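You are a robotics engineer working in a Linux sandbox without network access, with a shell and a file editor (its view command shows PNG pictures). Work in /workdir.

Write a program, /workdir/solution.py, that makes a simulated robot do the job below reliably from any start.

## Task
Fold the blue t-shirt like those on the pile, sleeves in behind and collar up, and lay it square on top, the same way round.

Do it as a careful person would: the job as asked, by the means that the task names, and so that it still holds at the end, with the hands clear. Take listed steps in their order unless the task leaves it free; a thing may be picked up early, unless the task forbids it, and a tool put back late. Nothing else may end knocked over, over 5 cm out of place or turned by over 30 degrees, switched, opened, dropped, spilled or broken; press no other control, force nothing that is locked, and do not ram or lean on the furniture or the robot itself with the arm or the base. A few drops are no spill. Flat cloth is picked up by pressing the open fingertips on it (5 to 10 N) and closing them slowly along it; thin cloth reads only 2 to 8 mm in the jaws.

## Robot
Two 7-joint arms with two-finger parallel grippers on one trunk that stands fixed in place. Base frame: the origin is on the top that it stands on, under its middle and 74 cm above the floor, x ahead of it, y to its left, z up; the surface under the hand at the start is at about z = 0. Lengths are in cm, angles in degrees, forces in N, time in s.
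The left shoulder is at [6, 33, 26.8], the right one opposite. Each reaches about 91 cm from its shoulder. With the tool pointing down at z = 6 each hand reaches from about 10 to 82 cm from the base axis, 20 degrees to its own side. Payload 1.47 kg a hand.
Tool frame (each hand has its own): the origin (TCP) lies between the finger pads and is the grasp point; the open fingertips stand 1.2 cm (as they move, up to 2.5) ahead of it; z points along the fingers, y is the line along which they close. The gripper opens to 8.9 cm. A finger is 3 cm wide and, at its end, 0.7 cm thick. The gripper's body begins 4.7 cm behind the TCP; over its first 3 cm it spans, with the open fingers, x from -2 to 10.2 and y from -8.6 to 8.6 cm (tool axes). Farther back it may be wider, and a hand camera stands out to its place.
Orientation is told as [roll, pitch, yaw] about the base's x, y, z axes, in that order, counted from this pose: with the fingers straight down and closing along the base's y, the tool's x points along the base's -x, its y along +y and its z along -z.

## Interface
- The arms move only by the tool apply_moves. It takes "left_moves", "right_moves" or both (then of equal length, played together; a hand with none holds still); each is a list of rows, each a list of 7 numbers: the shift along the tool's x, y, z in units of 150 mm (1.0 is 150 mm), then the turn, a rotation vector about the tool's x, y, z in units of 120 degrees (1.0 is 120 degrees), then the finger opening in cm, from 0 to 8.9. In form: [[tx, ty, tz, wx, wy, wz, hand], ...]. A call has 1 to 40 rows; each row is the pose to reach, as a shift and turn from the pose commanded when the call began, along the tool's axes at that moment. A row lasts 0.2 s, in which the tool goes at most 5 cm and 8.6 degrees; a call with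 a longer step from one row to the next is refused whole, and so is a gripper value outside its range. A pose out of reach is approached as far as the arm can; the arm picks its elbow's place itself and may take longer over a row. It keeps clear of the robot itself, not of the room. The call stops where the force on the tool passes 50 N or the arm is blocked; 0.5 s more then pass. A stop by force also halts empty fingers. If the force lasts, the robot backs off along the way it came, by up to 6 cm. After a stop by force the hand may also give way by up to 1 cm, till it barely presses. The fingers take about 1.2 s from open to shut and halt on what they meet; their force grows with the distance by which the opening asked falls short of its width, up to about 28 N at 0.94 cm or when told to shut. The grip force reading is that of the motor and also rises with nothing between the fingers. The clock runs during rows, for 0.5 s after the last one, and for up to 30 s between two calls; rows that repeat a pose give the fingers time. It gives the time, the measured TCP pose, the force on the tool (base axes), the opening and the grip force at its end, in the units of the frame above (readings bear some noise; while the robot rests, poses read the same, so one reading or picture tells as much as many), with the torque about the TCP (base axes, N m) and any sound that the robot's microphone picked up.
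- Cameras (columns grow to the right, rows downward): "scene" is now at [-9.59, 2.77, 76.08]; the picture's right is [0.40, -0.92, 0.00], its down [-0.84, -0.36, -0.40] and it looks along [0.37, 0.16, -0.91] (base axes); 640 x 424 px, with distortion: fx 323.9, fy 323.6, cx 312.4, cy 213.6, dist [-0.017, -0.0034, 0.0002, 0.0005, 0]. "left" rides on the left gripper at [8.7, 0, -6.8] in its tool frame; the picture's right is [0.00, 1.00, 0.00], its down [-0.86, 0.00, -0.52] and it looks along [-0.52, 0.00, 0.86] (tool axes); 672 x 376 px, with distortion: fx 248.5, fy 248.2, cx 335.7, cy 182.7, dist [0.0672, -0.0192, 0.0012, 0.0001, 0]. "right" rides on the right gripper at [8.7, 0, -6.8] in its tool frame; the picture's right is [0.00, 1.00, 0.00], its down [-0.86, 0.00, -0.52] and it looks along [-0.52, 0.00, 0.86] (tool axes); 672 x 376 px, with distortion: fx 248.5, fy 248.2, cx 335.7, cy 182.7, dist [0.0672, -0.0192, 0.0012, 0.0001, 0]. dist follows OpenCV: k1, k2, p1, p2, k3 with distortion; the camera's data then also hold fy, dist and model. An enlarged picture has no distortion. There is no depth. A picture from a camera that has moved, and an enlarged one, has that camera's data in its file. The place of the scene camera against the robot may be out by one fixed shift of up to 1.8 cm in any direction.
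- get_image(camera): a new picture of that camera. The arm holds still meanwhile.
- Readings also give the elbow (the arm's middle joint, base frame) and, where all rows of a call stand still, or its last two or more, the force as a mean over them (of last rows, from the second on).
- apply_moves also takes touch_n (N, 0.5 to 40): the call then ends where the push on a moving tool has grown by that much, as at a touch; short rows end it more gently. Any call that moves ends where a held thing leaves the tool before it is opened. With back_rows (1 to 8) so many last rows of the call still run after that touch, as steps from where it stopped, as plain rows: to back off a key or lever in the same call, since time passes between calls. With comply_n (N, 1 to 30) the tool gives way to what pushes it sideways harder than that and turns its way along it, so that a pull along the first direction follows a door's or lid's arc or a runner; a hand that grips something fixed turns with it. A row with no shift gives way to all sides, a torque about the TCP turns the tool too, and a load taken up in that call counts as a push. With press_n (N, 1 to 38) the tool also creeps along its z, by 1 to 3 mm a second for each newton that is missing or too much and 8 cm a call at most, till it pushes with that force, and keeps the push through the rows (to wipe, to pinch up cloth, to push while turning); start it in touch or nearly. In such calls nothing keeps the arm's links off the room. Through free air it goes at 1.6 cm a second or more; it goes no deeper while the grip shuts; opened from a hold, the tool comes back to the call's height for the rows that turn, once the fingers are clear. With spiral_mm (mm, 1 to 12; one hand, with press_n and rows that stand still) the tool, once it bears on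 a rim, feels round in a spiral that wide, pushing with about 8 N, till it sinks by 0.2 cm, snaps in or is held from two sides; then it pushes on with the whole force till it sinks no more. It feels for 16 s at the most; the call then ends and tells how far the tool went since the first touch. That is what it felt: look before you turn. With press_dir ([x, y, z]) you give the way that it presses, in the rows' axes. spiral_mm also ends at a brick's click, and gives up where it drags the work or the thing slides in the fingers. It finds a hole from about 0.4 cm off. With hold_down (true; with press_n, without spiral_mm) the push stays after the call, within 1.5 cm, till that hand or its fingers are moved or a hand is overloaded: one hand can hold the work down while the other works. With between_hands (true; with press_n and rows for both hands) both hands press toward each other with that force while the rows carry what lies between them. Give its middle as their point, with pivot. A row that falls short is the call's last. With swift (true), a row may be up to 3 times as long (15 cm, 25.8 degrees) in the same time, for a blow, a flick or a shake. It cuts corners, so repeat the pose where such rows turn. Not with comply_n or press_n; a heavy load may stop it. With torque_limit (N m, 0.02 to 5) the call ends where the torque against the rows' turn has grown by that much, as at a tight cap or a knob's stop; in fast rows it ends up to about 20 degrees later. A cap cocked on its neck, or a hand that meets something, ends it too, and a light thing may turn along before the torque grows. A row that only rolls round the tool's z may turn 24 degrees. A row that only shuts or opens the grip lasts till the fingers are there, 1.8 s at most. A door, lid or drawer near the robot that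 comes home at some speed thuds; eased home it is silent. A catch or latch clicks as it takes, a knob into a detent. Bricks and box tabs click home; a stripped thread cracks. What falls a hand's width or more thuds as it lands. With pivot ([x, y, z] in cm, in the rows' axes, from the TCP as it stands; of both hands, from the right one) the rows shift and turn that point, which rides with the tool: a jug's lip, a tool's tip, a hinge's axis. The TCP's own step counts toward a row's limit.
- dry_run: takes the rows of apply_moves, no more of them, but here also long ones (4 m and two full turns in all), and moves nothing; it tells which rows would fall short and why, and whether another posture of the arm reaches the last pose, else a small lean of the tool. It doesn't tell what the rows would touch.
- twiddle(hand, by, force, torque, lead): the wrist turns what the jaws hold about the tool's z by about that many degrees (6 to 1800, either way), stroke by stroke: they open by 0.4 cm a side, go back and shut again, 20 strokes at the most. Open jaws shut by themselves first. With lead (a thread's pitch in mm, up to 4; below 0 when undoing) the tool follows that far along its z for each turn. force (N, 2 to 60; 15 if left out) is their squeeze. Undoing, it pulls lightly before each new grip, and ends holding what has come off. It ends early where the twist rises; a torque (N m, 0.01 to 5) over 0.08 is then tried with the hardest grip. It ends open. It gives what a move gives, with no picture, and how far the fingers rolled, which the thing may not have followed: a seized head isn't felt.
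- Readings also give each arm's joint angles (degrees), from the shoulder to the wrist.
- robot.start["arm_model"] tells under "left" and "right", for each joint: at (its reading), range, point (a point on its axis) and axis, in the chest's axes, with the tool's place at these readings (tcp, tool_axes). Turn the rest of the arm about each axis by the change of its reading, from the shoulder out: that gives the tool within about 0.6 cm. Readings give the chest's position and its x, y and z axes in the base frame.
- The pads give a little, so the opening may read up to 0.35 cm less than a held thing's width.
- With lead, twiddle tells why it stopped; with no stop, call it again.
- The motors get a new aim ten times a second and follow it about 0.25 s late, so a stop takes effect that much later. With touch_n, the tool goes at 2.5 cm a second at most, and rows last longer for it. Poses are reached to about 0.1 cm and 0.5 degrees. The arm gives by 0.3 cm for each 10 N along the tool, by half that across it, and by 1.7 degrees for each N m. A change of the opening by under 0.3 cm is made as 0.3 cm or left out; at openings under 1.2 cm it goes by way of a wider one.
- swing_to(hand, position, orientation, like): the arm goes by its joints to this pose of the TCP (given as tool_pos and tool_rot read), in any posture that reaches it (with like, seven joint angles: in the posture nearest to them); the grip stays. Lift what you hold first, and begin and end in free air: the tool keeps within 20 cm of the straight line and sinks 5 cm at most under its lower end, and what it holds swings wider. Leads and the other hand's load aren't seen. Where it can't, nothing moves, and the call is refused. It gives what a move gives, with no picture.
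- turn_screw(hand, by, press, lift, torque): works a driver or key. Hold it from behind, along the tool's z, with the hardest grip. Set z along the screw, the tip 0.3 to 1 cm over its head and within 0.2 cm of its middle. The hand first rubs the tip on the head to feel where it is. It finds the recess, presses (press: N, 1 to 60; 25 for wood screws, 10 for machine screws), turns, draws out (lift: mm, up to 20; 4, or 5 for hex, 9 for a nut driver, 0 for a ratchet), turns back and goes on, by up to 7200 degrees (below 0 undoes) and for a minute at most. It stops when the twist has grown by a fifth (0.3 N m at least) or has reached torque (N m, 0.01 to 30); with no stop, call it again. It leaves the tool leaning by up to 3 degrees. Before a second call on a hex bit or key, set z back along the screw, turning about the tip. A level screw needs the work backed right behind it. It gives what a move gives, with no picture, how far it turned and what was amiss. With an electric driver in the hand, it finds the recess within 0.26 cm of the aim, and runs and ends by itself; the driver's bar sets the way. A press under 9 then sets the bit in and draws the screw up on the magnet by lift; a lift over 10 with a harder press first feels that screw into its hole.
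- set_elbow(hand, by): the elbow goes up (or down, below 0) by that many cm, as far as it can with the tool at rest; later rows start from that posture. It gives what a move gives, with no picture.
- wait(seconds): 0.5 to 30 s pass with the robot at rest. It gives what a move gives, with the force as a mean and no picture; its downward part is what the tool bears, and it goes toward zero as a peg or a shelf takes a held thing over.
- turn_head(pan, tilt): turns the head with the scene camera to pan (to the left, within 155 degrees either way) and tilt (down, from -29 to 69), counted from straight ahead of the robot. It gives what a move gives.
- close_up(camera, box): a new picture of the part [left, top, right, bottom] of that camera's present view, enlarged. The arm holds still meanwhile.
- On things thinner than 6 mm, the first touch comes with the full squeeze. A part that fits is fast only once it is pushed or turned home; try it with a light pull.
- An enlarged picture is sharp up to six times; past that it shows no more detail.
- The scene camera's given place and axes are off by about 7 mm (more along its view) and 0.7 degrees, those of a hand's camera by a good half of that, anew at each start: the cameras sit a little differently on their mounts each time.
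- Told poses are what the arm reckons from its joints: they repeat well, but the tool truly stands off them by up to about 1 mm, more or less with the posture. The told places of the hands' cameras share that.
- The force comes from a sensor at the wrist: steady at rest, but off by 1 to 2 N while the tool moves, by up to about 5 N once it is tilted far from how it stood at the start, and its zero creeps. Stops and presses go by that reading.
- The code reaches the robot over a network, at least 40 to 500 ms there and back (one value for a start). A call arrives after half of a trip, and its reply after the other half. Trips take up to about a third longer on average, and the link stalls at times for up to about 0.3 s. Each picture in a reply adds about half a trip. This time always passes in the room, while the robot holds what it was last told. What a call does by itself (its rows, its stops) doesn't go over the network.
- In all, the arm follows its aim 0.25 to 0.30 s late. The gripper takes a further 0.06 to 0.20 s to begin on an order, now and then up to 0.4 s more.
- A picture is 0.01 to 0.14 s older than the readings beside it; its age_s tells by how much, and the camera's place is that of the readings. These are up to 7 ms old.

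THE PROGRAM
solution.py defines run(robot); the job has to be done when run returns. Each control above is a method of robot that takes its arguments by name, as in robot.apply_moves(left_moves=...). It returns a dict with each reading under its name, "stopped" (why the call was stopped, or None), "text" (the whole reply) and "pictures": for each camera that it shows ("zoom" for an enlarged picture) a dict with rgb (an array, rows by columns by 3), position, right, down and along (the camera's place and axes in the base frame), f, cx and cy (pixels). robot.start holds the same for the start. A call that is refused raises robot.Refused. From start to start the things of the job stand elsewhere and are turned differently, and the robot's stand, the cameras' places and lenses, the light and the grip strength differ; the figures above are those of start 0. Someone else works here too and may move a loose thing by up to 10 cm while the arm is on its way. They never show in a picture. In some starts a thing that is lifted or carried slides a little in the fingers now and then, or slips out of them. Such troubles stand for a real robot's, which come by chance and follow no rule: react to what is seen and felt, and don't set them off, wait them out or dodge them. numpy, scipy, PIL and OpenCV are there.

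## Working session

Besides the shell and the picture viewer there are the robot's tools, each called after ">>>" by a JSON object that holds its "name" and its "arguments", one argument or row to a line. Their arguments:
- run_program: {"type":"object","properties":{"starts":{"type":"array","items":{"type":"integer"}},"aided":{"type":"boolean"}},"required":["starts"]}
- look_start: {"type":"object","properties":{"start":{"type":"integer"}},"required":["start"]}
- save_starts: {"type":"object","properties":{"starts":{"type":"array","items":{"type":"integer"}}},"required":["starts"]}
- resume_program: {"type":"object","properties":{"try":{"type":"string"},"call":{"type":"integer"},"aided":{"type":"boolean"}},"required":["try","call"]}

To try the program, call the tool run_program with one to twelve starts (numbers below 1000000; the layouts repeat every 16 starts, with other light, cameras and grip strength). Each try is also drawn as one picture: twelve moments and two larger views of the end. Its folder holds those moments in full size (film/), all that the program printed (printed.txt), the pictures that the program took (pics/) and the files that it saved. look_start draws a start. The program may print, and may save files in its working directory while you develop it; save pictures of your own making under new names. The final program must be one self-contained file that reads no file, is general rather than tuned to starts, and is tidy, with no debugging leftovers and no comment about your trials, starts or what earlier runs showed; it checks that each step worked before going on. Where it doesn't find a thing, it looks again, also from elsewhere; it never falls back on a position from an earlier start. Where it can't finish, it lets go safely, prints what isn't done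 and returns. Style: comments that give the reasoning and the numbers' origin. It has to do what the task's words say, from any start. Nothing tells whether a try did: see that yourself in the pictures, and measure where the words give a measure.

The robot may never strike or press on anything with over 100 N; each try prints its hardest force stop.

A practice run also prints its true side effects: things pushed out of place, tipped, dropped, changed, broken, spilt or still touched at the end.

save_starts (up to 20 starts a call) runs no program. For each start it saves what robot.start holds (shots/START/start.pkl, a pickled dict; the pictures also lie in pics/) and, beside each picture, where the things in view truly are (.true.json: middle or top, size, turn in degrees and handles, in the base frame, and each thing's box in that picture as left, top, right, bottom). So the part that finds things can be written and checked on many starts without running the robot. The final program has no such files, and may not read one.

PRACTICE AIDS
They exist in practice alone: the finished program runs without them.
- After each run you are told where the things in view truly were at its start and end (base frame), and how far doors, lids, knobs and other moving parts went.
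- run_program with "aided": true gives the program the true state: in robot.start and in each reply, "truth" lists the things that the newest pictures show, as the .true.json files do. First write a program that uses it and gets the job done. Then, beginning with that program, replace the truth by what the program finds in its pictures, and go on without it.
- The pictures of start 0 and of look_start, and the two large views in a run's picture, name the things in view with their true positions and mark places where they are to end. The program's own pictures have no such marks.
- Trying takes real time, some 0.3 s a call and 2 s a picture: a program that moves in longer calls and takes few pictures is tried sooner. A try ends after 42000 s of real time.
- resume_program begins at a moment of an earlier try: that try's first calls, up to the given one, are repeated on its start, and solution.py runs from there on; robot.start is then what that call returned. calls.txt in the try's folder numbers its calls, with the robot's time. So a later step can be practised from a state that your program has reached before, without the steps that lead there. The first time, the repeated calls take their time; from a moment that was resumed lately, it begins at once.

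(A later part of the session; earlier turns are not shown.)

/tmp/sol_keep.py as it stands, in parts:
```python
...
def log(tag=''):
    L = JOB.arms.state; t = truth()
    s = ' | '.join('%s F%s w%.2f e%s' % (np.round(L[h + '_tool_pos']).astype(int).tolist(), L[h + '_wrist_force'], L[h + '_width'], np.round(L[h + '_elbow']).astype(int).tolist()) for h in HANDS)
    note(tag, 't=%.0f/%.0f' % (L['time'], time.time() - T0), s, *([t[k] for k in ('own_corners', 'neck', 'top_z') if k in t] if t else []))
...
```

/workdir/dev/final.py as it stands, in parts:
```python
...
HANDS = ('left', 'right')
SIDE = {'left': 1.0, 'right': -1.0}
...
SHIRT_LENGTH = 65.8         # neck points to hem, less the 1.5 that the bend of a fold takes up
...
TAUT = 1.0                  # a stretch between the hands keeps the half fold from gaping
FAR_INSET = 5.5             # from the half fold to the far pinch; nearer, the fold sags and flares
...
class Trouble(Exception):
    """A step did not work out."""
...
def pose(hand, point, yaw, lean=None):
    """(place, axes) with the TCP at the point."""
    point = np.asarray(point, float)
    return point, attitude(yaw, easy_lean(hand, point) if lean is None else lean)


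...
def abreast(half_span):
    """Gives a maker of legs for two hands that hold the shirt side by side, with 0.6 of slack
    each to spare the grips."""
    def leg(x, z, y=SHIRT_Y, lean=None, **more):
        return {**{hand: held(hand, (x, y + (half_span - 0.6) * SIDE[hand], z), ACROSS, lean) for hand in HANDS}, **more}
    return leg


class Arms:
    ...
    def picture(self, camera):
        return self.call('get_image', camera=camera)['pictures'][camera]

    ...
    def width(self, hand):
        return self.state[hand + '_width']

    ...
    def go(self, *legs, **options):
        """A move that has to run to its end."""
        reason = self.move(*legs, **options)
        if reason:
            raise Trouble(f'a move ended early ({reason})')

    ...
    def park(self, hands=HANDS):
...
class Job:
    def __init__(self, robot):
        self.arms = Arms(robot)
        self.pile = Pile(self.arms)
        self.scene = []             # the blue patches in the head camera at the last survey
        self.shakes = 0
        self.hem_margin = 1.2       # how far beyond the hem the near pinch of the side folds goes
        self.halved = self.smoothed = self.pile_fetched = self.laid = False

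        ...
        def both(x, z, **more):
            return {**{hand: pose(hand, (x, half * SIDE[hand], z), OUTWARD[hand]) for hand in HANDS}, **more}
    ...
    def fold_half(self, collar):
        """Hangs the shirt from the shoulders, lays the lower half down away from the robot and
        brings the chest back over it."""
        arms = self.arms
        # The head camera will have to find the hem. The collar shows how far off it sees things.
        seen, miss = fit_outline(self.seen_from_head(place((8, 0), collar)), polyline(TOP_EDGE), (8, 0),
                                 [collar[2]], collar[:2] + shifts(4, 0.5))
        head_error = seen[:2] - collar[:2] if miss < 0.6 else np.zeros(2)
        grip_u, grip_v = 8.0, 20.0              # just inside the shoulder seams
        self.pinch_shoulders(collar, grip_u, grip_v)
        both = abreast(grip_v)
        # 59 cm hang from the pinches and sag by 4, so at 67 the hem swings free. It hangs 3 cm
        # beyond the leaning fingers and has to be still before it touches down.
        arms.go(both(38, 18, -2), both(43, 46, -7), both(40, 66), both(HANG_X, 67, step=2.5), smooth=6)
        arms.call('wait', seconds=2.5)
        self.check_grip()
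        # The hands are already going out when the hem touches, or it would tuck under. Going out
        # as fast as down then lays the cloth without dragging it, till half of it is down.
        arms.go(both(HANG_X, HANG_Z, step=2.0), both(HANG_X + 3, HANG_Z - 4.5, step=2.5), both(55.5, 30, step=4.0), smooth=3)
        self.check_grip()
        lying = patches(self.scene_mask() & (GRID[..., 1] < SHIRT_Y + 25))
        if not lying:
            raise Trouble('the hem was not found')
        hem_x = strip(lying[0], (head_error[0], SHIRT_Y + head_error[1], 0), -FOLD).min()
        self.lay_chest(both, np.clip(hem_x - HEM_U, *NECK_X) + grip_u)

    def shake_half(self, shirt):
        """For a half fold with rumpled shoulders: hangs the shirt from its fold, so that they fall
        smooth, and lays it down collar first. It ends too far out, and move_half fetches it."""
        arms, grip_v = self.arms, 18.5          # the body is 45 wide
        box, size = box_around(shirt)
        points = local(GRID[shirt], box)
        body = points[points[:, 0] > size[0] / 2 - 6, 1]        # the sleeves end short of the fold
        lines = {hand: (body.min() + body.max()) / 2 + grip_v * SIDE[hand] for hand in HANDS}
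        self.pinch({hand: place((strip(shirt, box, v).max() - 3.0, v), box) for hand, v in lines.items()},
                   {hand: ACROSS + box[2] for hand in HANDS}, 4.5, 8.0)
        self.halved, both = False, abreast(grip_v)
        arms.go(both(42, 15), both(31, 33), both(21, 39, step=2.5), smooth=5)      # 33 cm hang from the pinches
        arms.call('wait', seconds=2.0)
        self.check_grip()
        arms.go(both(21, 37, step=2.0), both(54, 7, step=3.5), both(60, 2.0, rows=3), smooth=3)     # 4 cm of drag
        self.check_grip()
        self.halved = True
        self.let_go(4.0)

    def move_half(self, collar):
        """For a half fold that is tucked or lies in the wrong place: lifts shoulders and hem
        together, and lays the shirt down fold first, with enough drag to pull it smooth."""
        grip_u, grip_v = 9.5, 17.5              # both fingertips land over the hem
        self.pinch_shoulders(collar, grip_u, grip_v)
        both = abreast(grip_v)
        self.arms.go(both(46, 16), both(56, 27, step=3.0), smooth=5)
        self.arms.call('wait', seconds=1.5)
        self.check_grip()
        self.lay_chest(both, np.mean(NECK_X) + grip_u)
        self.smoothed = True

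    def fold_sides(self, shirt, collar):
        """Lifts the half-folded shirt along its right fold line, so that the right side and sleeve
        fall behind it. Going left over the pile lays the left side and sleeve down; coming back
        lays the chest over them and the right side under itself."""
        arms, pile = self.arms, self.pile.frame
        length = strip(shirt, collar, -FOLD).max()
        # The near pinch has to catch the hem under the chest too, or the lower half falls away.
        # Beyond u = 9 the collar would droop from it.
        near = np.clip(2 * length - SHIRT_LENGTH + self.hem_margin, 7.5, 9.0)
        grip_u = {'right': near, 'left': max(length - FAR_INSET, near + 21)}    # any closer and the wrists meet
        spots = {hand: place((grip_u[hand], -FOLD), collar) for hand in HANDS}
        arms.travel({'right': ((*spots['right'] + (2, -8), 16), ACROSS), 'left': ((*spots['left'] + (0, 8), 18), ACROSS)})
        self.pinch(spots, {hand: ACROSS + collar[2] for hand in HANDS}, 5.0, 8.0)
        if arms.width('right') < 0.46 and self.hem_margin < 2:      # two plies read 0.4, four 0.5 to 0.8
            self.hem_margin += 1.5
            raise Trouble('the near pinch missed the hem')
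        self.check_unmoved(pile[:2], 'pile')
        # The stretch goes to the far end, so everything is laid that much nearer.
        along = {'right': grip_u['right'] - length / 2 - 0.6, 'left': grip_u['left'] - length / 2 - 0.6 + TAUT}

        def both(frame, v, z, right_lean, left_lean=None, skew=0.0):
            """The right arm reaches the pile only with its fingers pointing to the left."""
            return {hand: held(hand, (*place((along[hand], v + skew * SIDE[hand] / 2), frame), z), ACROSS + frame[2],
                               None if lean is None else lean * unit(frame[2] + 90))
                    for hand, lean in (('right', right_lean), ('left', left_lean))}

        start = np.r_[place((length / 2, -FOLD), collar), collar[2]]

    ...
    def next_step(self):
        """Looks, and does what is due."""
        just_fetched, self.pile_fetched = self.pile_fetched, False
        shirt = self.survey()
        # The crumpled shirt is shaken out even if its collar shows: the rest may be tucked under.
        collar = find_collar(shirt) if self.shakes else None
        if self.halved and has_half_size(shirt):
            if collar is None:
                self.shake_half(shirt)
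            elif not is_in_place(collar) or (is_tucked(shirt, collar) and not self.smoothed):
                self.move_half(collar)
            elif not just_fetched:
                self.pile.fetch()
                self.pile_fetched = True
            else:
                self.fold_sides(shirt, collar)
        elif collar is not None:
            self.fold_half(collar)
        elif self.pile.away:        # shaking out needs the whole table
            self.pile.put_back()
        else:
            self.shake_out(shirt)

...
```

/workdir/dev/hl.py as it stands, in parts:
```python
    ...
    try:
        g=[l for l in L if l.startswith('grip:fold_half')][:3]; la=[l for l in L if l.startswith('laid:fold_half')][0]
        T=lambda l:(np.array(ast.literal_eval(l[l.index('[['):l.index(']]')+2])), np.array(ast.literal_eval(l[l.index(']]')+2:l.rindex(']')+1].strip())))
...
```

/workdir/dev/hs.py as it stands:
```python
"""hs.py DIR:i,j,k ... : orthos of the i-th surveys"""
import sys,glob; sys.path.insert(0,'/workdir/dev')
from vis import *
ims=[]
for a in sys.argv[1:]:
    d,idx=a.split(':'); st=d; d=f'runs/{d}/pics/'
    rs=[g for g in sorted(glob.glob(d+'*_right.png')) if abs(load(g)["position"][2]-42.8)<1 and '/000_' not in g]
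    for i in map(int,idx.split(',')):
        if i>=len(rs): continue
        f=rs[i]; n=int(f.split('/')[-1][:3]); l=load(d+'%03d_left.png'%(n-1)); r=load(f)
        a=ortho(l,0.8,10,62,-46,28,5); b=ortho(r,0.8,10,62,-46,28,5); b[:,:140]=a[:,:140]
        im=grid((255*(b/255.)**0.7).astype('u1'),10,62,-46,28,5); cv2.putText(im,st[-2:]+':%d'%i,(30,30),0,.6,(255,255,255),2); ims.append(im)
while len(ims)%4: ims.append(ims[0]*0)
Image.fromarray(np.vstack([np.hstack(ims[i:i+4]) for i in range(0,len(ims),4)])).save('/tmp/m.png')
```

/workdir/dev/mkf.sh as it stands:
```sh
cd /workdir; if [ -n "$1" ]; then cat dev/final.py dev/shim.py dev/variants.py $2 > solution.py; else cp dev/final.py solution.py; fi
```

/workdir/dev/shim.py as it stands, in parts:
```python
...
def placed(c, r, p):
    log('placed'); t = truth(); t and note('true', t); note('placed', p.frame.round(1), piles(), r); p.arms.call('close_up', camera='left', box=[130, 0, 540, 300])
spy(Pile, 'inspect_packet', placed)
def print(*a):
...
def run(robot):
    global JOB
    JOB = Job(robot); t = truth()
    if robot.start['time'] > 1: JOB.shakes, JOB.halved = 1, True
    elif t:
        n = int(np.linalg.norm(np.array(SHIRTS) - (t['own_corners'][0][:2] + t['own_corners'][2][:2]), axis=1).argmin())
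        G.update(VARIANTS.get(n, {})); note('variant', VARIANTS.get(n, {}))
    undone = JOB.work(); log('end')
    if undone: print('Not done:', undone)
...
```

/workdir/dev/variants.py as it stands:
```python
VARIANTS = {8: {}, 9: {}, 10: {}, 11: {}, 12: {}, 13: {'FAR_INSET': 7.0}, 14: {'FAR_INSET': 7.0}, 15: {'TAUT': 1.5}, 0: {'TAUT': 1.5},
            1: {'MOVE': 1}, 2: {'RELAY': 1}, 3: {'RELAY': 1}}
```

```bash
cd /workdir; cat > dev/sm.sh <<'EOF'
for d in runs/$1_start*; do echo -n "${d##*start}: "; grep -E "^(variant|PRINT)" $d/log.txt | cut -c1-50 | tr '\n' ' '; grep "strip is_" $d/log.txt | tail -3 | awk '{printf "%s ", $NF}'; grep "^grip:pinch" $d/log.txt | tail -1 | grep -oE " w[0-9.]+" | tr -d '\n'; grep "^laid" $d/log.txt | awk '{printf " %s:%s", substr($1,6), $NF}'; echo; done
EOF
sh dev/sm.sh 026; sh dev/sm.sh 027; cp -r runs/027_start54 runs/026_start54; rm -f /tmp/m.png; python3 dev/em.py 026; sed -i "s/l.startswith('grip:fold_half')\]\[:3\]; la=\[l for l in L if l.startswith('laid:fold_half')\]/l.startswith(('grip:fold_half','grip:lay_chest'))][:3]; la=[l for l in L if l.startswith(('laid:fold_half','laid:lay_chest'))]/" dev/hl.py; python3 dev/hl.py 026
```

```text
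72: variant {} 36.3 36.5 35.3  w0.65 w0.65 shake_out:6.3 lay_chest:3.7 fold_sides:8.0
73: variant {} 36.1 36.6 36.2  w0.56 w0.80 shake_out:5.8 lay_chest:3.5 fold_sides:10.8
74: variant {} 34.8 35.2 35.0  w0.59 w0.56 shake_out:5.9 lay_chest:3.4 fold_sides:9.4
75: variant {} 35.3 36.4 36.1  w0.73 w0.47 shake_out:6.4 lay_chest:3.8 fold_sides:7.5
76: variant {} 34.4 34.9 34.7  w0.72 w0.68 shake_out:5.9 lay_chest:3.8 fold_sides:10.1
77: variant {'FAR_INSET': 7.0} 35.1 35.6 35.1  w0.73 w0.60 shake_out:6.5 lay_chest:3.5 fold_sides:9.6
78: variant {'FAR_INSET': 7.0} 35.1 35.9 35.4  w0.72 w0.60 shake_out:5.6 lay_chest:3.5 fold_sides:8.5
79: variant {'TAUT': 1.5} 36.6 37.1 36.9  w0.73 w0.64 shake_out:6.7 lay_chest:3.4 fold_sides:8.0
80: variant {'TAUT': 1.5} 36.3 37.2 36.3  w0.76 w0.72 shake_out:5.4 lay_chest:3.0 fold_sides:7.9
81: variant {'MOVE': 1} PRINT Trouble: the near pinch missed the hem. PRINT Trouble: dev cap. PRINT Trouble: dev cap. PRINT Not done: ['the shirt is not folded and not  35.4 37.6 35.6  w0.84 w0.40 shake_out:5.9 lay_chest:3.7 lay_chest:4.7
82: variant {'RELAY': 1} PRINT Trouble: dev cap. PRINT Trouble: dev cap. PRINT Not done: ['the shirt is not folded and not   w0.41 w0.43 shake_out:6.1 lay_chest:3.5 shake_half:4.3 shake_half:4.1 shake_half:4.7 shake_half:3.7
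83: variant {'RELAY': 1} 35.7 37.4 37.1  w0.61 w0.67 shake_out:6.0 lay_chest:3.0 shake_half:5.5 lay_chest:4.4 fold_sides:8.6
54: 35.1 35.4 34.4  w0.77 w0.92 shake_half:4.7 lay_chest:4.4 fold_sides:9.5
      left n/m/f | right n/m/f | far l/m/r | neck l/r
bare [ 14.1  13.8  13.7 -13.7 -13.4 -13.2  17.7  17.8  17.6 -17.4 -17.3]
54 [ 15.3  14.6  15.2 -14.6 -14.4 -14.3  17.2  17.4  17.9 -18.2 -17.6] cam [-0.3 -0.1] aim [0.5 0.1 0.0]
72 [ 13.7  14.3  13.6 -14.2 -13.8 -13.5  18.7  18.6  18.9 -17.5 -17.1] cam [-0.1  0.0] aim [0.7 0.2 0.8]
73 [ 14.8  14.2  13.6 -14.3 -13.8 -13.8  17.3  17.4  17.7 -18.2 -18.2] cam [-0.1  0.1] aim [ 0.4 -0.1 -0.2]
74 [ 14.2  13.9  12.8 -14.4 -13.7 -13.3  18.4  17.7  17.5 -17.8 -17.2] cam [ 0.3 -0.3] aim [0.6 0.1 0.0]
75 [ 13.4  13.2  13.8 -14.1 -14.3 -13.6  19.2  18.3  18.8 -17.4 -16.9] cam [0.2 0.2] aim [ 0.5 -0.0  1.1]
76 [ 14.4  14.6  13.5 -14.4 -13.6 -13.7  18.8  18.4  17.9 -17.5 -16.9] cam [0.1 0.1] aim [0.4 0.0 0.9]
77 [ 13.8  14.1  14.4 -14.3 -13.6 -13.1  16.8  17.6  18.7 -18.4 -17.2] cam [ 0.0 -0.7] aim [0.7 0.3 0.8]
78 [ 14.9  14.7  13.8 -13.7 -14.2 -14.3  19.6  18.7  17.9 -17.2 -17.7] cam [-0.2 -0.3] aim [ 0.5  0.2 -1.0]
79 [ 14.2  14.6  14.3 -14.7 -14.3 -13.9  19.2  18.8  18.9 -18.7 -18.4] cam [0.4 0.3] aim [ 0.4 -0.1  0.8]
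80 [ 14.6  14.6  13.9 -14.3 -13.8 -13.7  19.3  19.1  19.2 -17.6 -17.1] cam [-0.4  0.1] aim [0.3 0.1 0.4]
83 [ 13.8  13.9  14.3 -14.8 -14.4 -13.7  19.6  19.8  18.7 -18.1 -17.5] cam [ 0.1 -0.0] aim [0.2 0.1 0.3]
mean [ 14.3  14.2  13.9 -14.3 -14.0 -13.7  18.6  18.3  18.4 -17.9 -17.4] 
sd   [0.6 0.4 0.6 0.3 0.3 0.4 1.0 0.7 0.6 0.5 0.5]
runs/026_start54 not enough values to unpack (expected 4, got 2)
72 hang hem z [9.7 8.8] neck z 61.3 | out hem [28.7 29.6] head 25.1 (err -1.4) | drag [-0.4  0.8] | neck 17.3 cam 18.0  cam0  0.6 L [36.3 36.5 35.3] corner u [11.8 11.5]
73 hang hem z [10.1  8.7] neck z 62.5 | out hem [30.6 29.7] head 25.7 (err  2.0) | drag [2.9 0.5] | neck 17.7 cam 18.4  cam0  0.5 L [36.1 36.6 36.1] corner u [10.0 11.5]
74 hang hem z [10.9  9.1] neck z 60.4 | out hem [31.7 29.0] head 26.7 (err -0.9) | drag [1.1 2.3] | neck 18.6 cam 19.8  cam0  1.0 L [34.7 35.2 35.0] corner u [12.0  8.1]
75 hang hem z [ 9.9 10.2] neck z 61.7 | out hem [31.5 30.0] head 26.0 (err -1.5) | drag [0.3 1.4] | neck 17.6 cam 18.6  cam0  0.9 L [35.3 36.4 36.1] corner u [13.6 11.0]
76 hang hem z [10.3  9.5] neck z 62.1 | out hem [30.4 30.3] head 26.9 (err  0.1) | drag [0.8 0.5] | neck 18.7 cam 19.8  cam0  0.8 L [34.4 34.9 35.0] corner u [10.9 11.1]
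77 hang hem z [10.7  9.3] neck z 63.4 | out hem [32.6 29.0] head 26.4 (err -0.2) | drag [0.8 1.1] | neck 18.1 cam 19.4  cam0  1.0 L [35.3 35.6 35.1] corner u [13.7  9.8]
78 hang hem z [10.1  8.5] neck z 62.4 | out hem [32.2 29.2] head 25.5 (err  0.7) | drag [-0.2  0.9] | neck 17.4 cam 18.4  cam0  0.5 L [35.0 35.9 35.5] corner u [15.0 10.9]
79 hang hem z [9.0 8.4] neck z 61.5 | out hem [24.7 27.5] head 24.1 (err -1.1) | drag [0.7 1.1] | neck 16.2 cam 16.9  cam0  0.7 L [36.6 37.1 36.9] corner u [ 7.8 10.2]
80 hang hem z [10.0  9.0] neck z 60.0 | out hem [27.3 28.2] head 25.8 (err  0.2) | drag [1.1 0.2] | neck 17.9 cam 18.2  cam0  0.4 L [36.5 37.3 36.5] corner u [ 8.3 10.1]
81 hang hem z [10.1  9.9] neck z 61.7 | out hem [29.4 30.8] head 25.6 (err  0.4) | drag [1.2 0.9] | neck 17.4 cam 18.7  cam0  1.0 L [34.6 36.9 35.4] corner u [10.8 12.5]
83 hang hem z [7.9 9.0] neck z 64.5 | out hem [28.6 28.3] head 23.6 (err  1.4) | drag [1.4 0.6] | neck 15.7 cam 16.1  cam0  0.3 L [35.6 37.4 37.1] corner u [11.5 12.0]
L, hem-neck, drag, corner u, head err, corner-hem, hang z, neck z
 [35.9  7.2  0.9 11.1 -0.0  3.9  9.5 62.0] [0.7 0.2 0.5 1.2 1.1 1.0 0.5 1.2]
[1.0, 0.74, -0.07, -0.38, 0.13, -0.35, -0.73, 0.04]
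```

View /tmp/m.png

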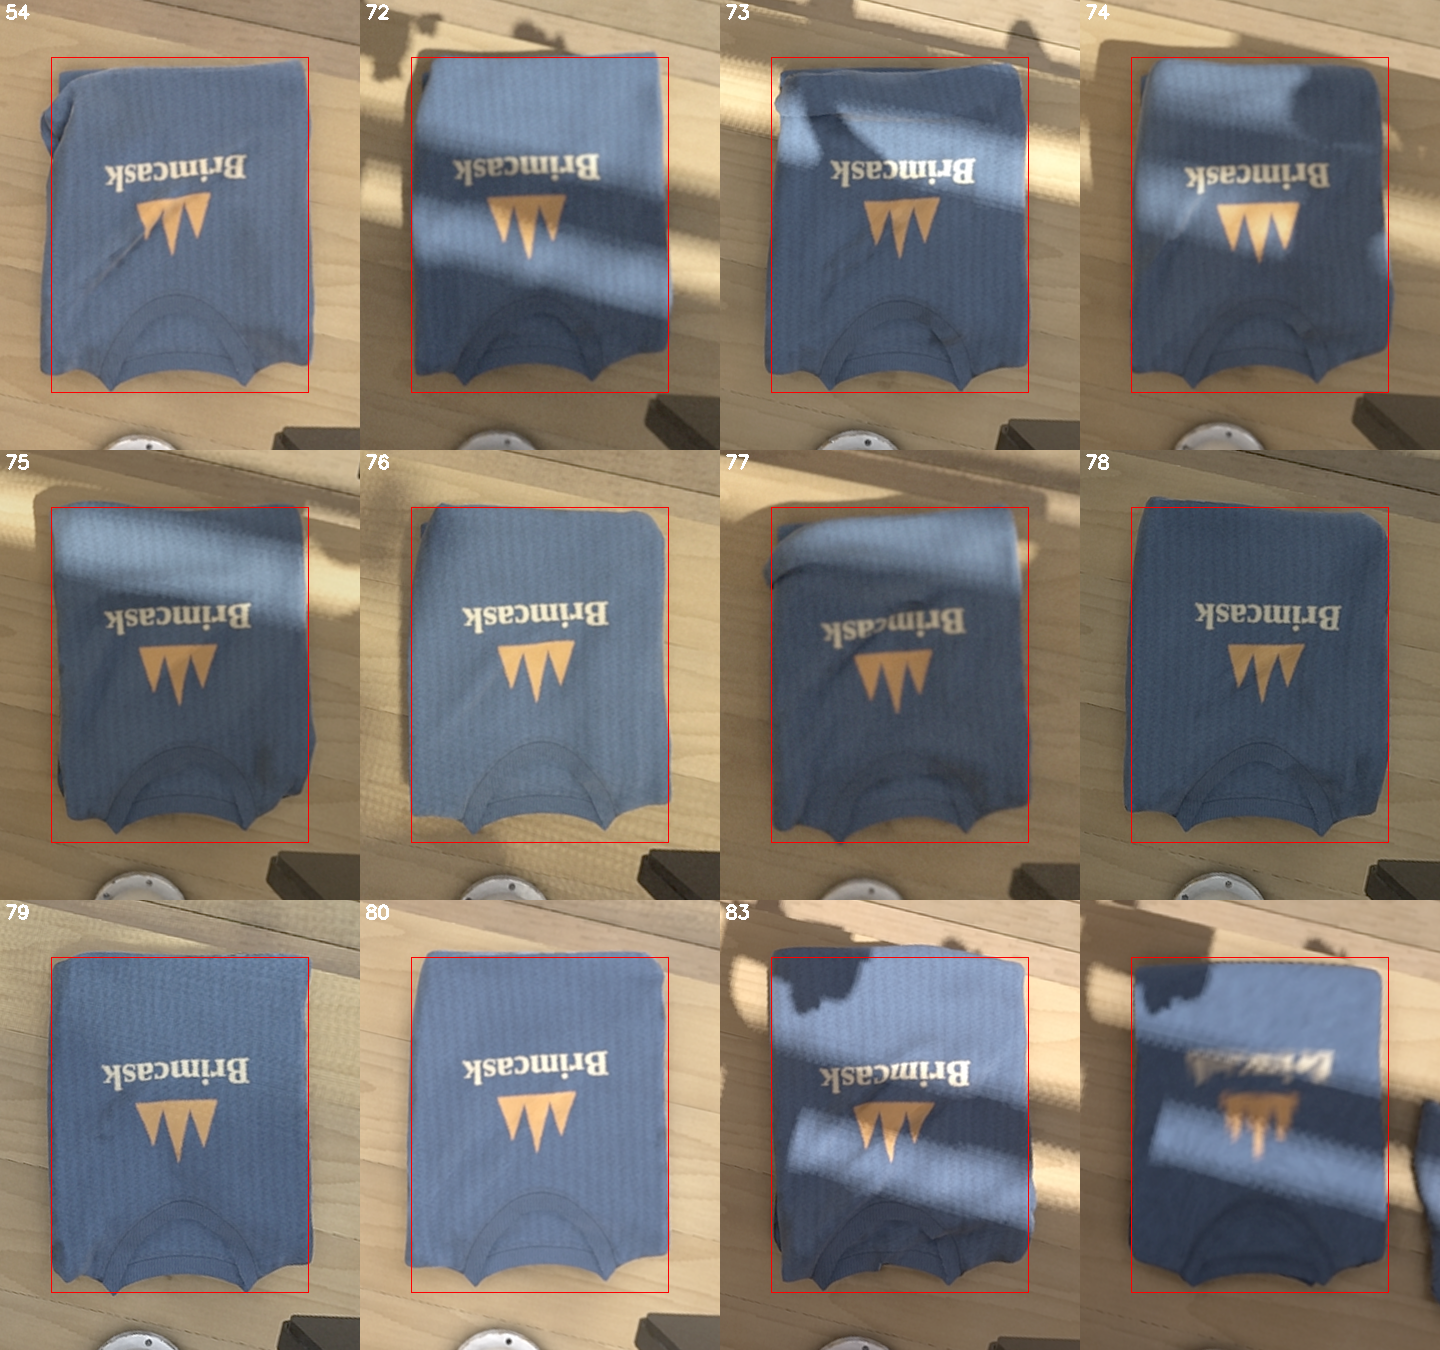

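```bash
cd /workdir && rm -rf runs/026_start54; rm -f /tmp/m.png; python3 dev/hs.py 026_start81:2,3,5 026_start82:2,3,4 026_start83:2,3,4 027_start54:0,1,2; for d in 026_start81 026_start82 026_start83 027_start54; do echo == $d; grep -E "^(fit find|box|PRINT|strip is_)" runs/$d/log.txt | head -30 | sed 's/strip is_tucked.*\] / /' | cut -c1-70 | tr '\n' ' ' | sed 's/box/\n/g'; echo; done
```

```text
== 026_start81

 [43.26  0.61  2.13] [29.71 58.56] fit find_collar [28.55  1.7  -1.11] 0.25 
 [ 37.13 -10.11  -2.54] [36.46 52.23] fit find_collar [18.7  -8.31 -2.  ] 0.23 
 [ 35.92 -10.53  -6.2 ] [37.5  49.95] fit find_collar [ 17.64 -10.2    2.15] 0.19  -14.3 3.6 34.6  0 2.1 36.9  14.3 2.9 35.4 
 [ 35.91 -10.5   -6.07] [37.45 50.04] fit find_collar [ 17.67 -10.28   2.3 ] 0.2  -14.3 3.5 34.5  0 2.0 36.9  14.3 2.9 35.4 PRINT Trouble: the near pinch missed the hem. 
 [ 36.17 -10.78  -6.78] [38.06 48.56] fit find_collar [ 17.48 -11.1    1.46] 0.22  -14.3 3.4 35.4  0 2.0 37.6  14.3 3.1 35.6 PRINT Trouble: dev cap. PRINT Trouble: dev cap. PRINT Not done: ['the shirt is not folded and not on the pile'] 
== 026_start82

 [4.269e+01 2.000e-02 3.120e+00] [27.39 58.55] fit find_collar [29.19  0.3   0.25] 0.18 
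 [ 36.84 -10.06  -1.43] [37.06 54.73] fit find_collar [18.19 -9.72  0.07] 0.14 
 [42.16 -8.24 -0.39] [31.19 49.79] fit find_collar [ 28.07 -17.32  17.22] 0.49 
 [44.84 -9.82  3.74] [25.83 52.49] fit find_collar [ 32.82 -19.7   15.78] 0.69 
 [ 42.19 -10.81   3.09] [33.71 49.45] fit find_collar [ 23.55 -10.18 -20.44] 1.19 PRINT Trouble: dev cap. PRINT Trouble: dev cap. PRINT Not done: ['the shirt is not folded and not on the pile'] 
== 026_start83

 [43.37  0.53  0.67] [29.17 58.39] fit find_collar [28.72  0.88 -0.74] 0.13 
 [34.7  -8.96 -2.91] [36.86 52.99] fit find_collar [16.05 -8.94 -0.78] 0.13 
 [44.67 -9.4   0.8 ] [36.43 52.49] fit find_collar [ 26.7  -10.93   3.15] 0.17 
 [36.94 -7.94 -3.01] [37.46 51.46] fit find_collar [18.16 -7.27 -1.96] 0.21  -14.3 3.3 35.6  0 2.1 37.4  14.3 3.4 37.1 
 [36.92 -7.87 -2.05] [37.65 51.57] fit find_collar [18.13 -7.03 -2.13] 0.2  -14.3 3.1 35.7  0 2.3 37.4  14.3 3.3 37.1 
== 027_start54

 [ 35.5  -11.12   0.  ] [33.25 51.  ] fit find_collar [ 19.03 -12.73   4.13] 0.75 
 [45.02 -8.2  -1.58] [35.79 52.51] fit find_collar [27.71 -7.9   0.07] 0.25 
 [35.56 -9.03 -0.83] [35.13 48.53] fit find_collar [17.62 -9.3   0.1 ] 0.39  -14.3 3.1 35.1  0 2.6 35.4  14.3 2.4 34.4 
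 [35.56 -9.03 -0.83] [35.14 48.54] fit find_collar [17.61 -9.3   0.07] 0.38  -14.3 3.1 35.1  0 2.4 35.4  14.3 2.4 34.4 
```

View /tmp/m.png

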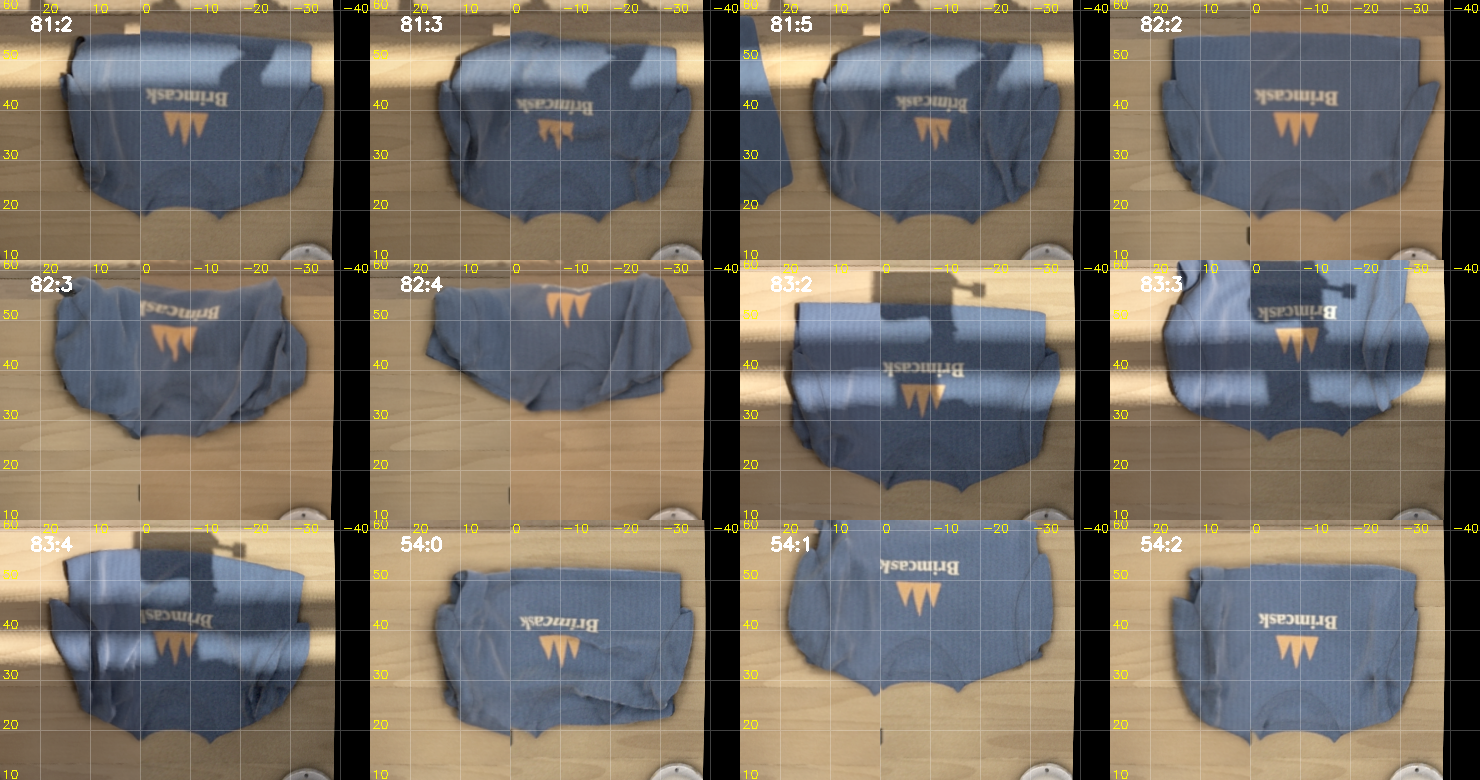

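```bash
cd /workdir && python3 - <<'EOF'
p='dev/final.py'; s=open(p).read()
def rep(a,b):
    global s
    assert s.count(a)==1,(s.count(a),a)
    s=s.replace(a,b)
rep("grip_u, grip_v = 9.5, 17.5 ","grip_u, grip_v = 10.5, 17.0")
rep("near = np.clip(2 * length - SHIRT_LENGTH + self.hem_margin, 7.5, 9.0)","near = np.clip(2 * length - SHIRT_LENGTH + 1.2, 7.5, 9.0) + 1.5 * self.hem_missed")
rep("""        if arms.width('right') < 0.46 and self.hem_margin < 2:      # two plies read 0.4, four 0.5 to 0.8
            self.hem_margin += 1.5
""","""        if arms.width('right') < 0.45 and not self.hem_missed:      # two plies read 0.4, four 0.5 to 0.8
            self.hem_missed = True
""")
rep("        self.hem_margin = 1.2       # how far beyond the hem the near pinch of the side folds goes\n","")
rep("self.halved = self.smoothed = self.pile_fetched = self.laid = False","self.halved = self.half_shaken = self.smoothed = self.hem_missed = self.pile_fetched = self.laid = False")
rep("""        self.halved, both = False, abreast(grip_v)
""","""        self.halved, self.half_shaken, both = False, True, abreast(grip_v)
""")
rep("""            if collar is None:
                self.shake_half(shirt)
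""","""            if collar is None and self.half_shaken:     # once more would take it over the table's edge
                raise Trouble('the shoulders do not lie flat')
            if collar is None:
                self.shake_half(shirt)
""")
rep("both(55.5, 30, step=4.0)","both(56, 31, step=4.0)")
rep("""        # The stretch goes to the far end, so everything is laid that much nearer.
        along = {'right': grip_u['right'] - length / 2 - 0.6, 'left': grip_u['left'] - length / 2 - 0.6 + TAUT}
""","""        along = {hand: grip_u[hand] - length / 2 - 0.3 + SIDE[hand] * TAUT / 2 for hand in HANDS}
""")
open(p,'w').write(s)
p='dev/shim.py'; s=open(p).read()
s=s.replace("box=[130, 0, 540, 300])","""box=[130, 0, 540, 300])
    A = p.arms; A.go({'right': pose('right', (40, -4, 26), 90, (0, 40))}, {'right': pose('right', (40, 0, 17), 90, (0, 50))}); A.picture('right'); A.go({'right': pose('right', (40, -4, 26), 90, (0, 40))}); A.park(['right'])""")
open(p,'w').write(s)
p='dev/variants.py'; s=open(p).read()
s=s[:s.index('VARIANTS')]+"""VARIANTS = {n: dict(FAR_INSET=f, TAUT=t) for n, (f, t) in enumerate([(4.5, 1.5), (5.5, 1.6), (3.8, 1.3), (4.8, 2.3)] * 4)}
"""
open(p,'w').write(s)
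EOF
sh dev/mkf.sh dev && python3 dev/replay.py 1 runs/022_start33; rm log.txt
```

```text
[] sim 170
```

>>> {"name": "run_program", "arguments": {
  "starts": [84,85,86,87,88,89,90,91,92,93,94,95],
  "aided": true
}}

```text
start 84: the program ran to its end; ended at 167 s after 79 calls; force stops 0; side effects: none; picture: runs/028_start84/film.png
truly, at the start (base frame, cm): blue t-shirt middle [33.6, 11.5, 0.8], its own corners (two of the hem, then the upper outer ends) [[52.2, -6.9, 1.6], [46.1, 28.6, 1.6], [16.4, 36.3, 0.3], [26.3, -3.4, 0.9]], the middle of its top edge [15.9, 4.8, 0.6], 55% lying open; folded blue t-shirt middle [31.3, 64.1, 2.9], turned 95.0 degrees
truly, at the end (base frame, cm): blue t-shirt middle [33.4, 64.4, 5.1], its own corners (two of the hem, then the upper outer ends) [[23.7, 56.7, 5.5], [21.9, 64.0, 4.5], [25.4, 56.7, 4.0], [27.2, 68.7, 4.8]], the middle of its top edge [15.3, 64.6, 4.1], 28% lying open

start 85: the program ran to its end; ended at 193 s after 79 calls; force stops 0; side effects: none; picture: runs/028_start85/film.png
truly, at the start (base frame, cm): blue t-shirt middle [33.3, 12.5, 0.8], its own corners (two of the hem, then the upper outer ends) [[50.9, -6.8, 1.6], [46.6, 28.9, 1.6], [17.3, 38.1, 0.3], [25.2, -2.1, 0.9]], the middle of its top edge [15.3, 6.6, 0.6], 55% lying open; folded blue t-shirt middle [31.6, 62.3, 2.9], turned 85.0 degrees; folded blue t-shirt middle [29.9, 62.6, 0.9], turned 82.0 degrees
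truly, at the end (base frame, cm): blue t-shirt middle [33.6, 61.4, 5.2], its own corners (two of the hem, then the upper outer ends) [[20.1, 55.5, 5.0], [22.3, 60.9, 4.5], [23.6, 55.3, 4.0], [34.3, 52.8, 4.7]], the middle of its top edge [15.6, 63.9, 4.1], 28% lying open

start 86: the program ran to its end; ended at 191 s after 79 calls; force stops 0; side effects: none; picture: runs/028_start86/film.png
truly, at the start (base frame, cm): blue t-shirt middle [35.1, 8.6, 0.8], its own corners (two of the hem, then the upper outer ends) [[53.8, -9.8, 1.6], [47.5, 25.7, 1.6], [17.8, 33.2, 0.3], [27.9, -6.5, 0.9]], the middle of its top edge [17.5, 1.7, 0.6], 55% lying open
truly, at the end (base frame, cm): blue t-shirt middle [40.6, 62.6, 5.3], its own corners (two of the hem, then the upper outer ends) [[28.0, 56.3, 4.4], [34.3, 60.8, 4.5], [34.3, 54.9, 4.0], [33.9, 67.0, 5.2]], the middle of its top edge [20.9, 60.8, 4.1], 29% lying open

start 87: the program ran to its end; ended at 204 s after 95 calls; force stops 0; side effects: none; picture: runs/028_start87/film.png
truly, at the start (base frame, cm): blue t-shirt middle [32.0, 0.4, 0.8], its own corners (two of the hem, then the upper outer ends) [[50.0, -18.6, 1.6], [45.0, 17.1, 1.6], [15.6, 25.6, 0.3], [24.3, -14.4, 0.9]], the middle of its top edge [14.2, -5.9, 0.6], 55% lying open
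truly, at the end (base frame, cm): blue t-shirt middle [31.8, 58.6, 5.2], its own corners (two of the hem, then the upper outer ends) [[20.2, 56.7, 5.8], [20.7, 63.4, 4.9], [25.3, 54.3, 4.0], [26.6, 64.0, 5.0]], the middle of its top edge [14.0, 62.7, 4.1], 29% lying open

start 88: the program ran to its end; ended at 205 s after 95 calls; force stops 0; side effects: none; picture: runs/028_start88/film.png
truly, at the start (base frame, cm): blue t-shirt middle [31.7, -3.1, 0.8], its own corners (two of the hem, then the upper outer ends) [[46.4, -24.8, 1.6], [47.3, 11.2, 1.6], [19.6, 24.4, 0.3], [21.7, -16.4, 0.9]], the middle of its top edge [13.1, -6.4, 0.6], 55% lying open
truly, at the end (base frame, cm): blue t-shirt middle [24.9, 59.9, 5.2], its own corners (two of the hem, then the upper outer ends) [[14.7, 50.6, 5.3], [13.5, 57.4, 4.5], [20.6, 51.3, 4.0], [17.6, 63.3, 4.9]], the middle of its top edge [7.3, 53.7, 4.1], 29% lying open

start 89: the program ran to its end; ended at 165 s after 79 calls; force stops 0; side effects: none; picture: runs/028_start89/film.png
truly, at the start (base frame, cm): blue t-shirt middle [28.1, -3.6, 0.8], its own corners (two of the hem, then the upper outer ends) [[47.2, -21.6, 1.6], [40.2, 13.8, 1.6], [10.4, 20.7, 0.3], [21.2, -18.7, 0.9]], the middle of its top edge [10.6, -10.8, 0.6], 55% lying open
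truly, at the end (base frame, cm): blue t-shirt middle [36.5, 57.6, 5.4], its own corners (two of the hem, then the upper outer ends) [[25.7, 52.9, 4.5], [24.0, 60.5, 4.1], [31.6, 52.8, 4.0], [38.3, 51.4, 5.0]], the middle of its top edge [19.0, 55.8, 4.1], 28% lying open

start 90: the program ran to its end; ended at 203 s after 95 calls; force stops 0; side effects: none; picture: runs/028_start90/film.png
truly, at the start (base frame, cm): blue t-shirt middle [27.5, -4.9, 0.8], its own corners (two of the hem, then the upper outer ends) [[47.8, -21.4, 1.6], [38.3, 13.4, 1.6], [7.9, 18.0, 0.3], [21.7, -20.5, 0.9]], the middle of its top edge [10.6, -13.4, 0.6], 55% lying open
truly, at the end (base frame, cm): blue t-shirt middle [29.3, 56.9, 5.1], its own corners (two of the hem, then the upper outer ends) [[17.5, 51.0, 4.7], [15.7, 59.3, 4.5], [22.4, 50.5, 4.0], [23.5, 61.5, 5.0]], the middle of its top edge [11.2, 55.2, 4.1], 29% lying open

start 91: the program ran to its end; ended at 213 s after 97 calls; force stops 0; side effects: none; picture: runs/028_start91/film.png
truly, at the start (base frame, cm): blue t-shirt middle [33.7, 19.1, 0.8], its own corners (two of the hem, then the upper outer ends) [[49.0, -2.1, 1.6], [48.8, 33.9, 1.6], [20.8, 46.3, 0.3], [24.1, 5.5, 0.9]], the middle of its top edge [15.2, 15.3, 0.6], 55% lying open; folded blue t-shirt middle [27.4, 75.0, 2.9], turned 75.0 degrees; folded blue t-shirt middle [25.9, 74.4, 0.9], turned 72.0 degrees
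truly, at the end (base frame, cm): blue t-shirt middle [28.7, 74.1, 5.0], its own corners (two of the hem, then the upper outer ends) [[15.2, 72.8, 4.1], [16.2, 81.6, 4.1], [20.5, 71.3, 4.0], [23.5, 79.9, 4.8]], the middle of its top edge [10.6, 77.5, 4.1], 30% lying open

start 92: the program ran to its end; ended at 171 s after 79 calls; force stops 0; side effects: none; picture: runs/028_start92/film.png
truly, at the start (base frame, cm): blue t-shirt middle [33.2, 7.9, 0.8], its own corners (two of the hem, then the upper outer ends) [[51.7, -10.5, 1.6], [45.7, 25.0, 1.6], [16.0, 32.7, 0.3], [25.9, -7.0, 0.9]], the middle of its top edge [15.5, 1.2, 0.6], 55% lying open; folded blue t-shirt middle [32.7, 61.2, 2.9], turned 100.0 degrees; folded blue t-shirt middle [31.3, 59.7, 0.9], turned 97.0 degrees
truly, at the end (base frame, cm): blue t-shirt middle [34.6, 60.6, 5.1], its own corners (two of the hem, then the upper outer ends) [[26.8, 48.1, 5.4], [25.7, 57.4, 4.3], [31.4, 55.4, 5.0], [27.6, 63.4, 4.9]], the middle of its top edge [16.3, 58.4, 4.1], 28% lying open

start 93: the program ran to its end; ended at 177 s after 81 calls; force stops 0; side effects: none; picture: runs/028_start93/film.png
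truly, at the start (base frame, cm): blue t-shirt middle [29.2, -1.8, 0.8], its own corners (two of the hem, then the upper outer ends) [[45.9, -22.0, 1.6], [43.3, 14.0, 1.6], [14.4, 24.5, 0.3], [20.5, -16.0, 0.9]], the middle of its top edge [10.9, -6.9, 0.6], 55% lying open
truly, at the end (base frame, cm): blue t-shirt middle [38.4, 53.1, 5.3], its own corners (two of the hem, then the upper outer ends) [[30.1, 45.0, 5.7], [28.3, 53.8, 5.6], [32.8, 46.1, 4.0], [30.5, 55.4, 6.0]], the middle of its top edge [20.1, 50.5, 4.1], 29% lying open; folded blue t-shirt middle [36.7, 52.9, 2.9], turned 97.0 degrees; folded blue t-shirt middle [35.3, 51.8, 0.9], turned 96.0 degrees

start 94: the program ran to its end; ended at 189 s after 81 calls; force stops 0; side effects: none; picture: runs/028_start94/film.png
truly, at the start (base frame, cm): blue t-shirt middle [31.8, 17.0, 0.8], its own corners (two of the hem, then the upper outer ends) [[48.0, -3.5, 1.6], [46.3, 32.5, 1.6], [17.7, 43.7, 0.3], [22.8, 3.0, 0.9]], the middle of its top edge [13.4, 12.4, 0.6], 55% lying open; folded blue t-shirt middle [27.2, 70.3, 2.9], turned 112.0 degrees; folded blue t-shirt middle [26.2, 70.0, 0.9], turned 109.0 degrees
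truly, at the end (base frame, cm): blue t-shirt middle [29.0, 70.9, 5.2], its own corners (two of the hem, then the upper outer ends) [[20.0, 59.7, 4.4], [18.7, 67.5, 4.4], [24.2, 62.7, 4.0], [22.4, 72.6, 5.3]], the middle of its top edge [11.8, 63.5, 4.1], 29% lying open

start 95: the program ran to its end; ended at 220 s after 91 calls; force stops 0; side effects: none; picture: runs/028_start95/film.png
truly, at the start (base frame, cm): blue t-shirt middle [35.0, 10.7, 0.8], its own corners (two of the hem, then the upper outer ends) [[51.3, -9.7, 1.6], [49.4, 26.2, 1.6], [20.8, 37.3, 0.3], [26.0, -3.3, 0.9]], the middle of its top edge [16.7, 6.1, 0.6], 55% lying open
truly, at the end (base frame, cm): blue t-shirt middle [39.1, -7.4, 1.1], its own corners (two of the hem, then the upper outer ends) [[25.4, -11.8, 0.1], [25.5, 5.4, 0.2], [39.2, 9.8, 0.2], [41.8, -27.2, 0.1]], the middle of its top edge [19.7, -10.3, 0.2], 44% lying open
Trouble: the near pinch missed the hem.
Trouble: dev cap.
Trouble: dev cap.
Not done: ['the shirt is not folded and not on the pile']
```

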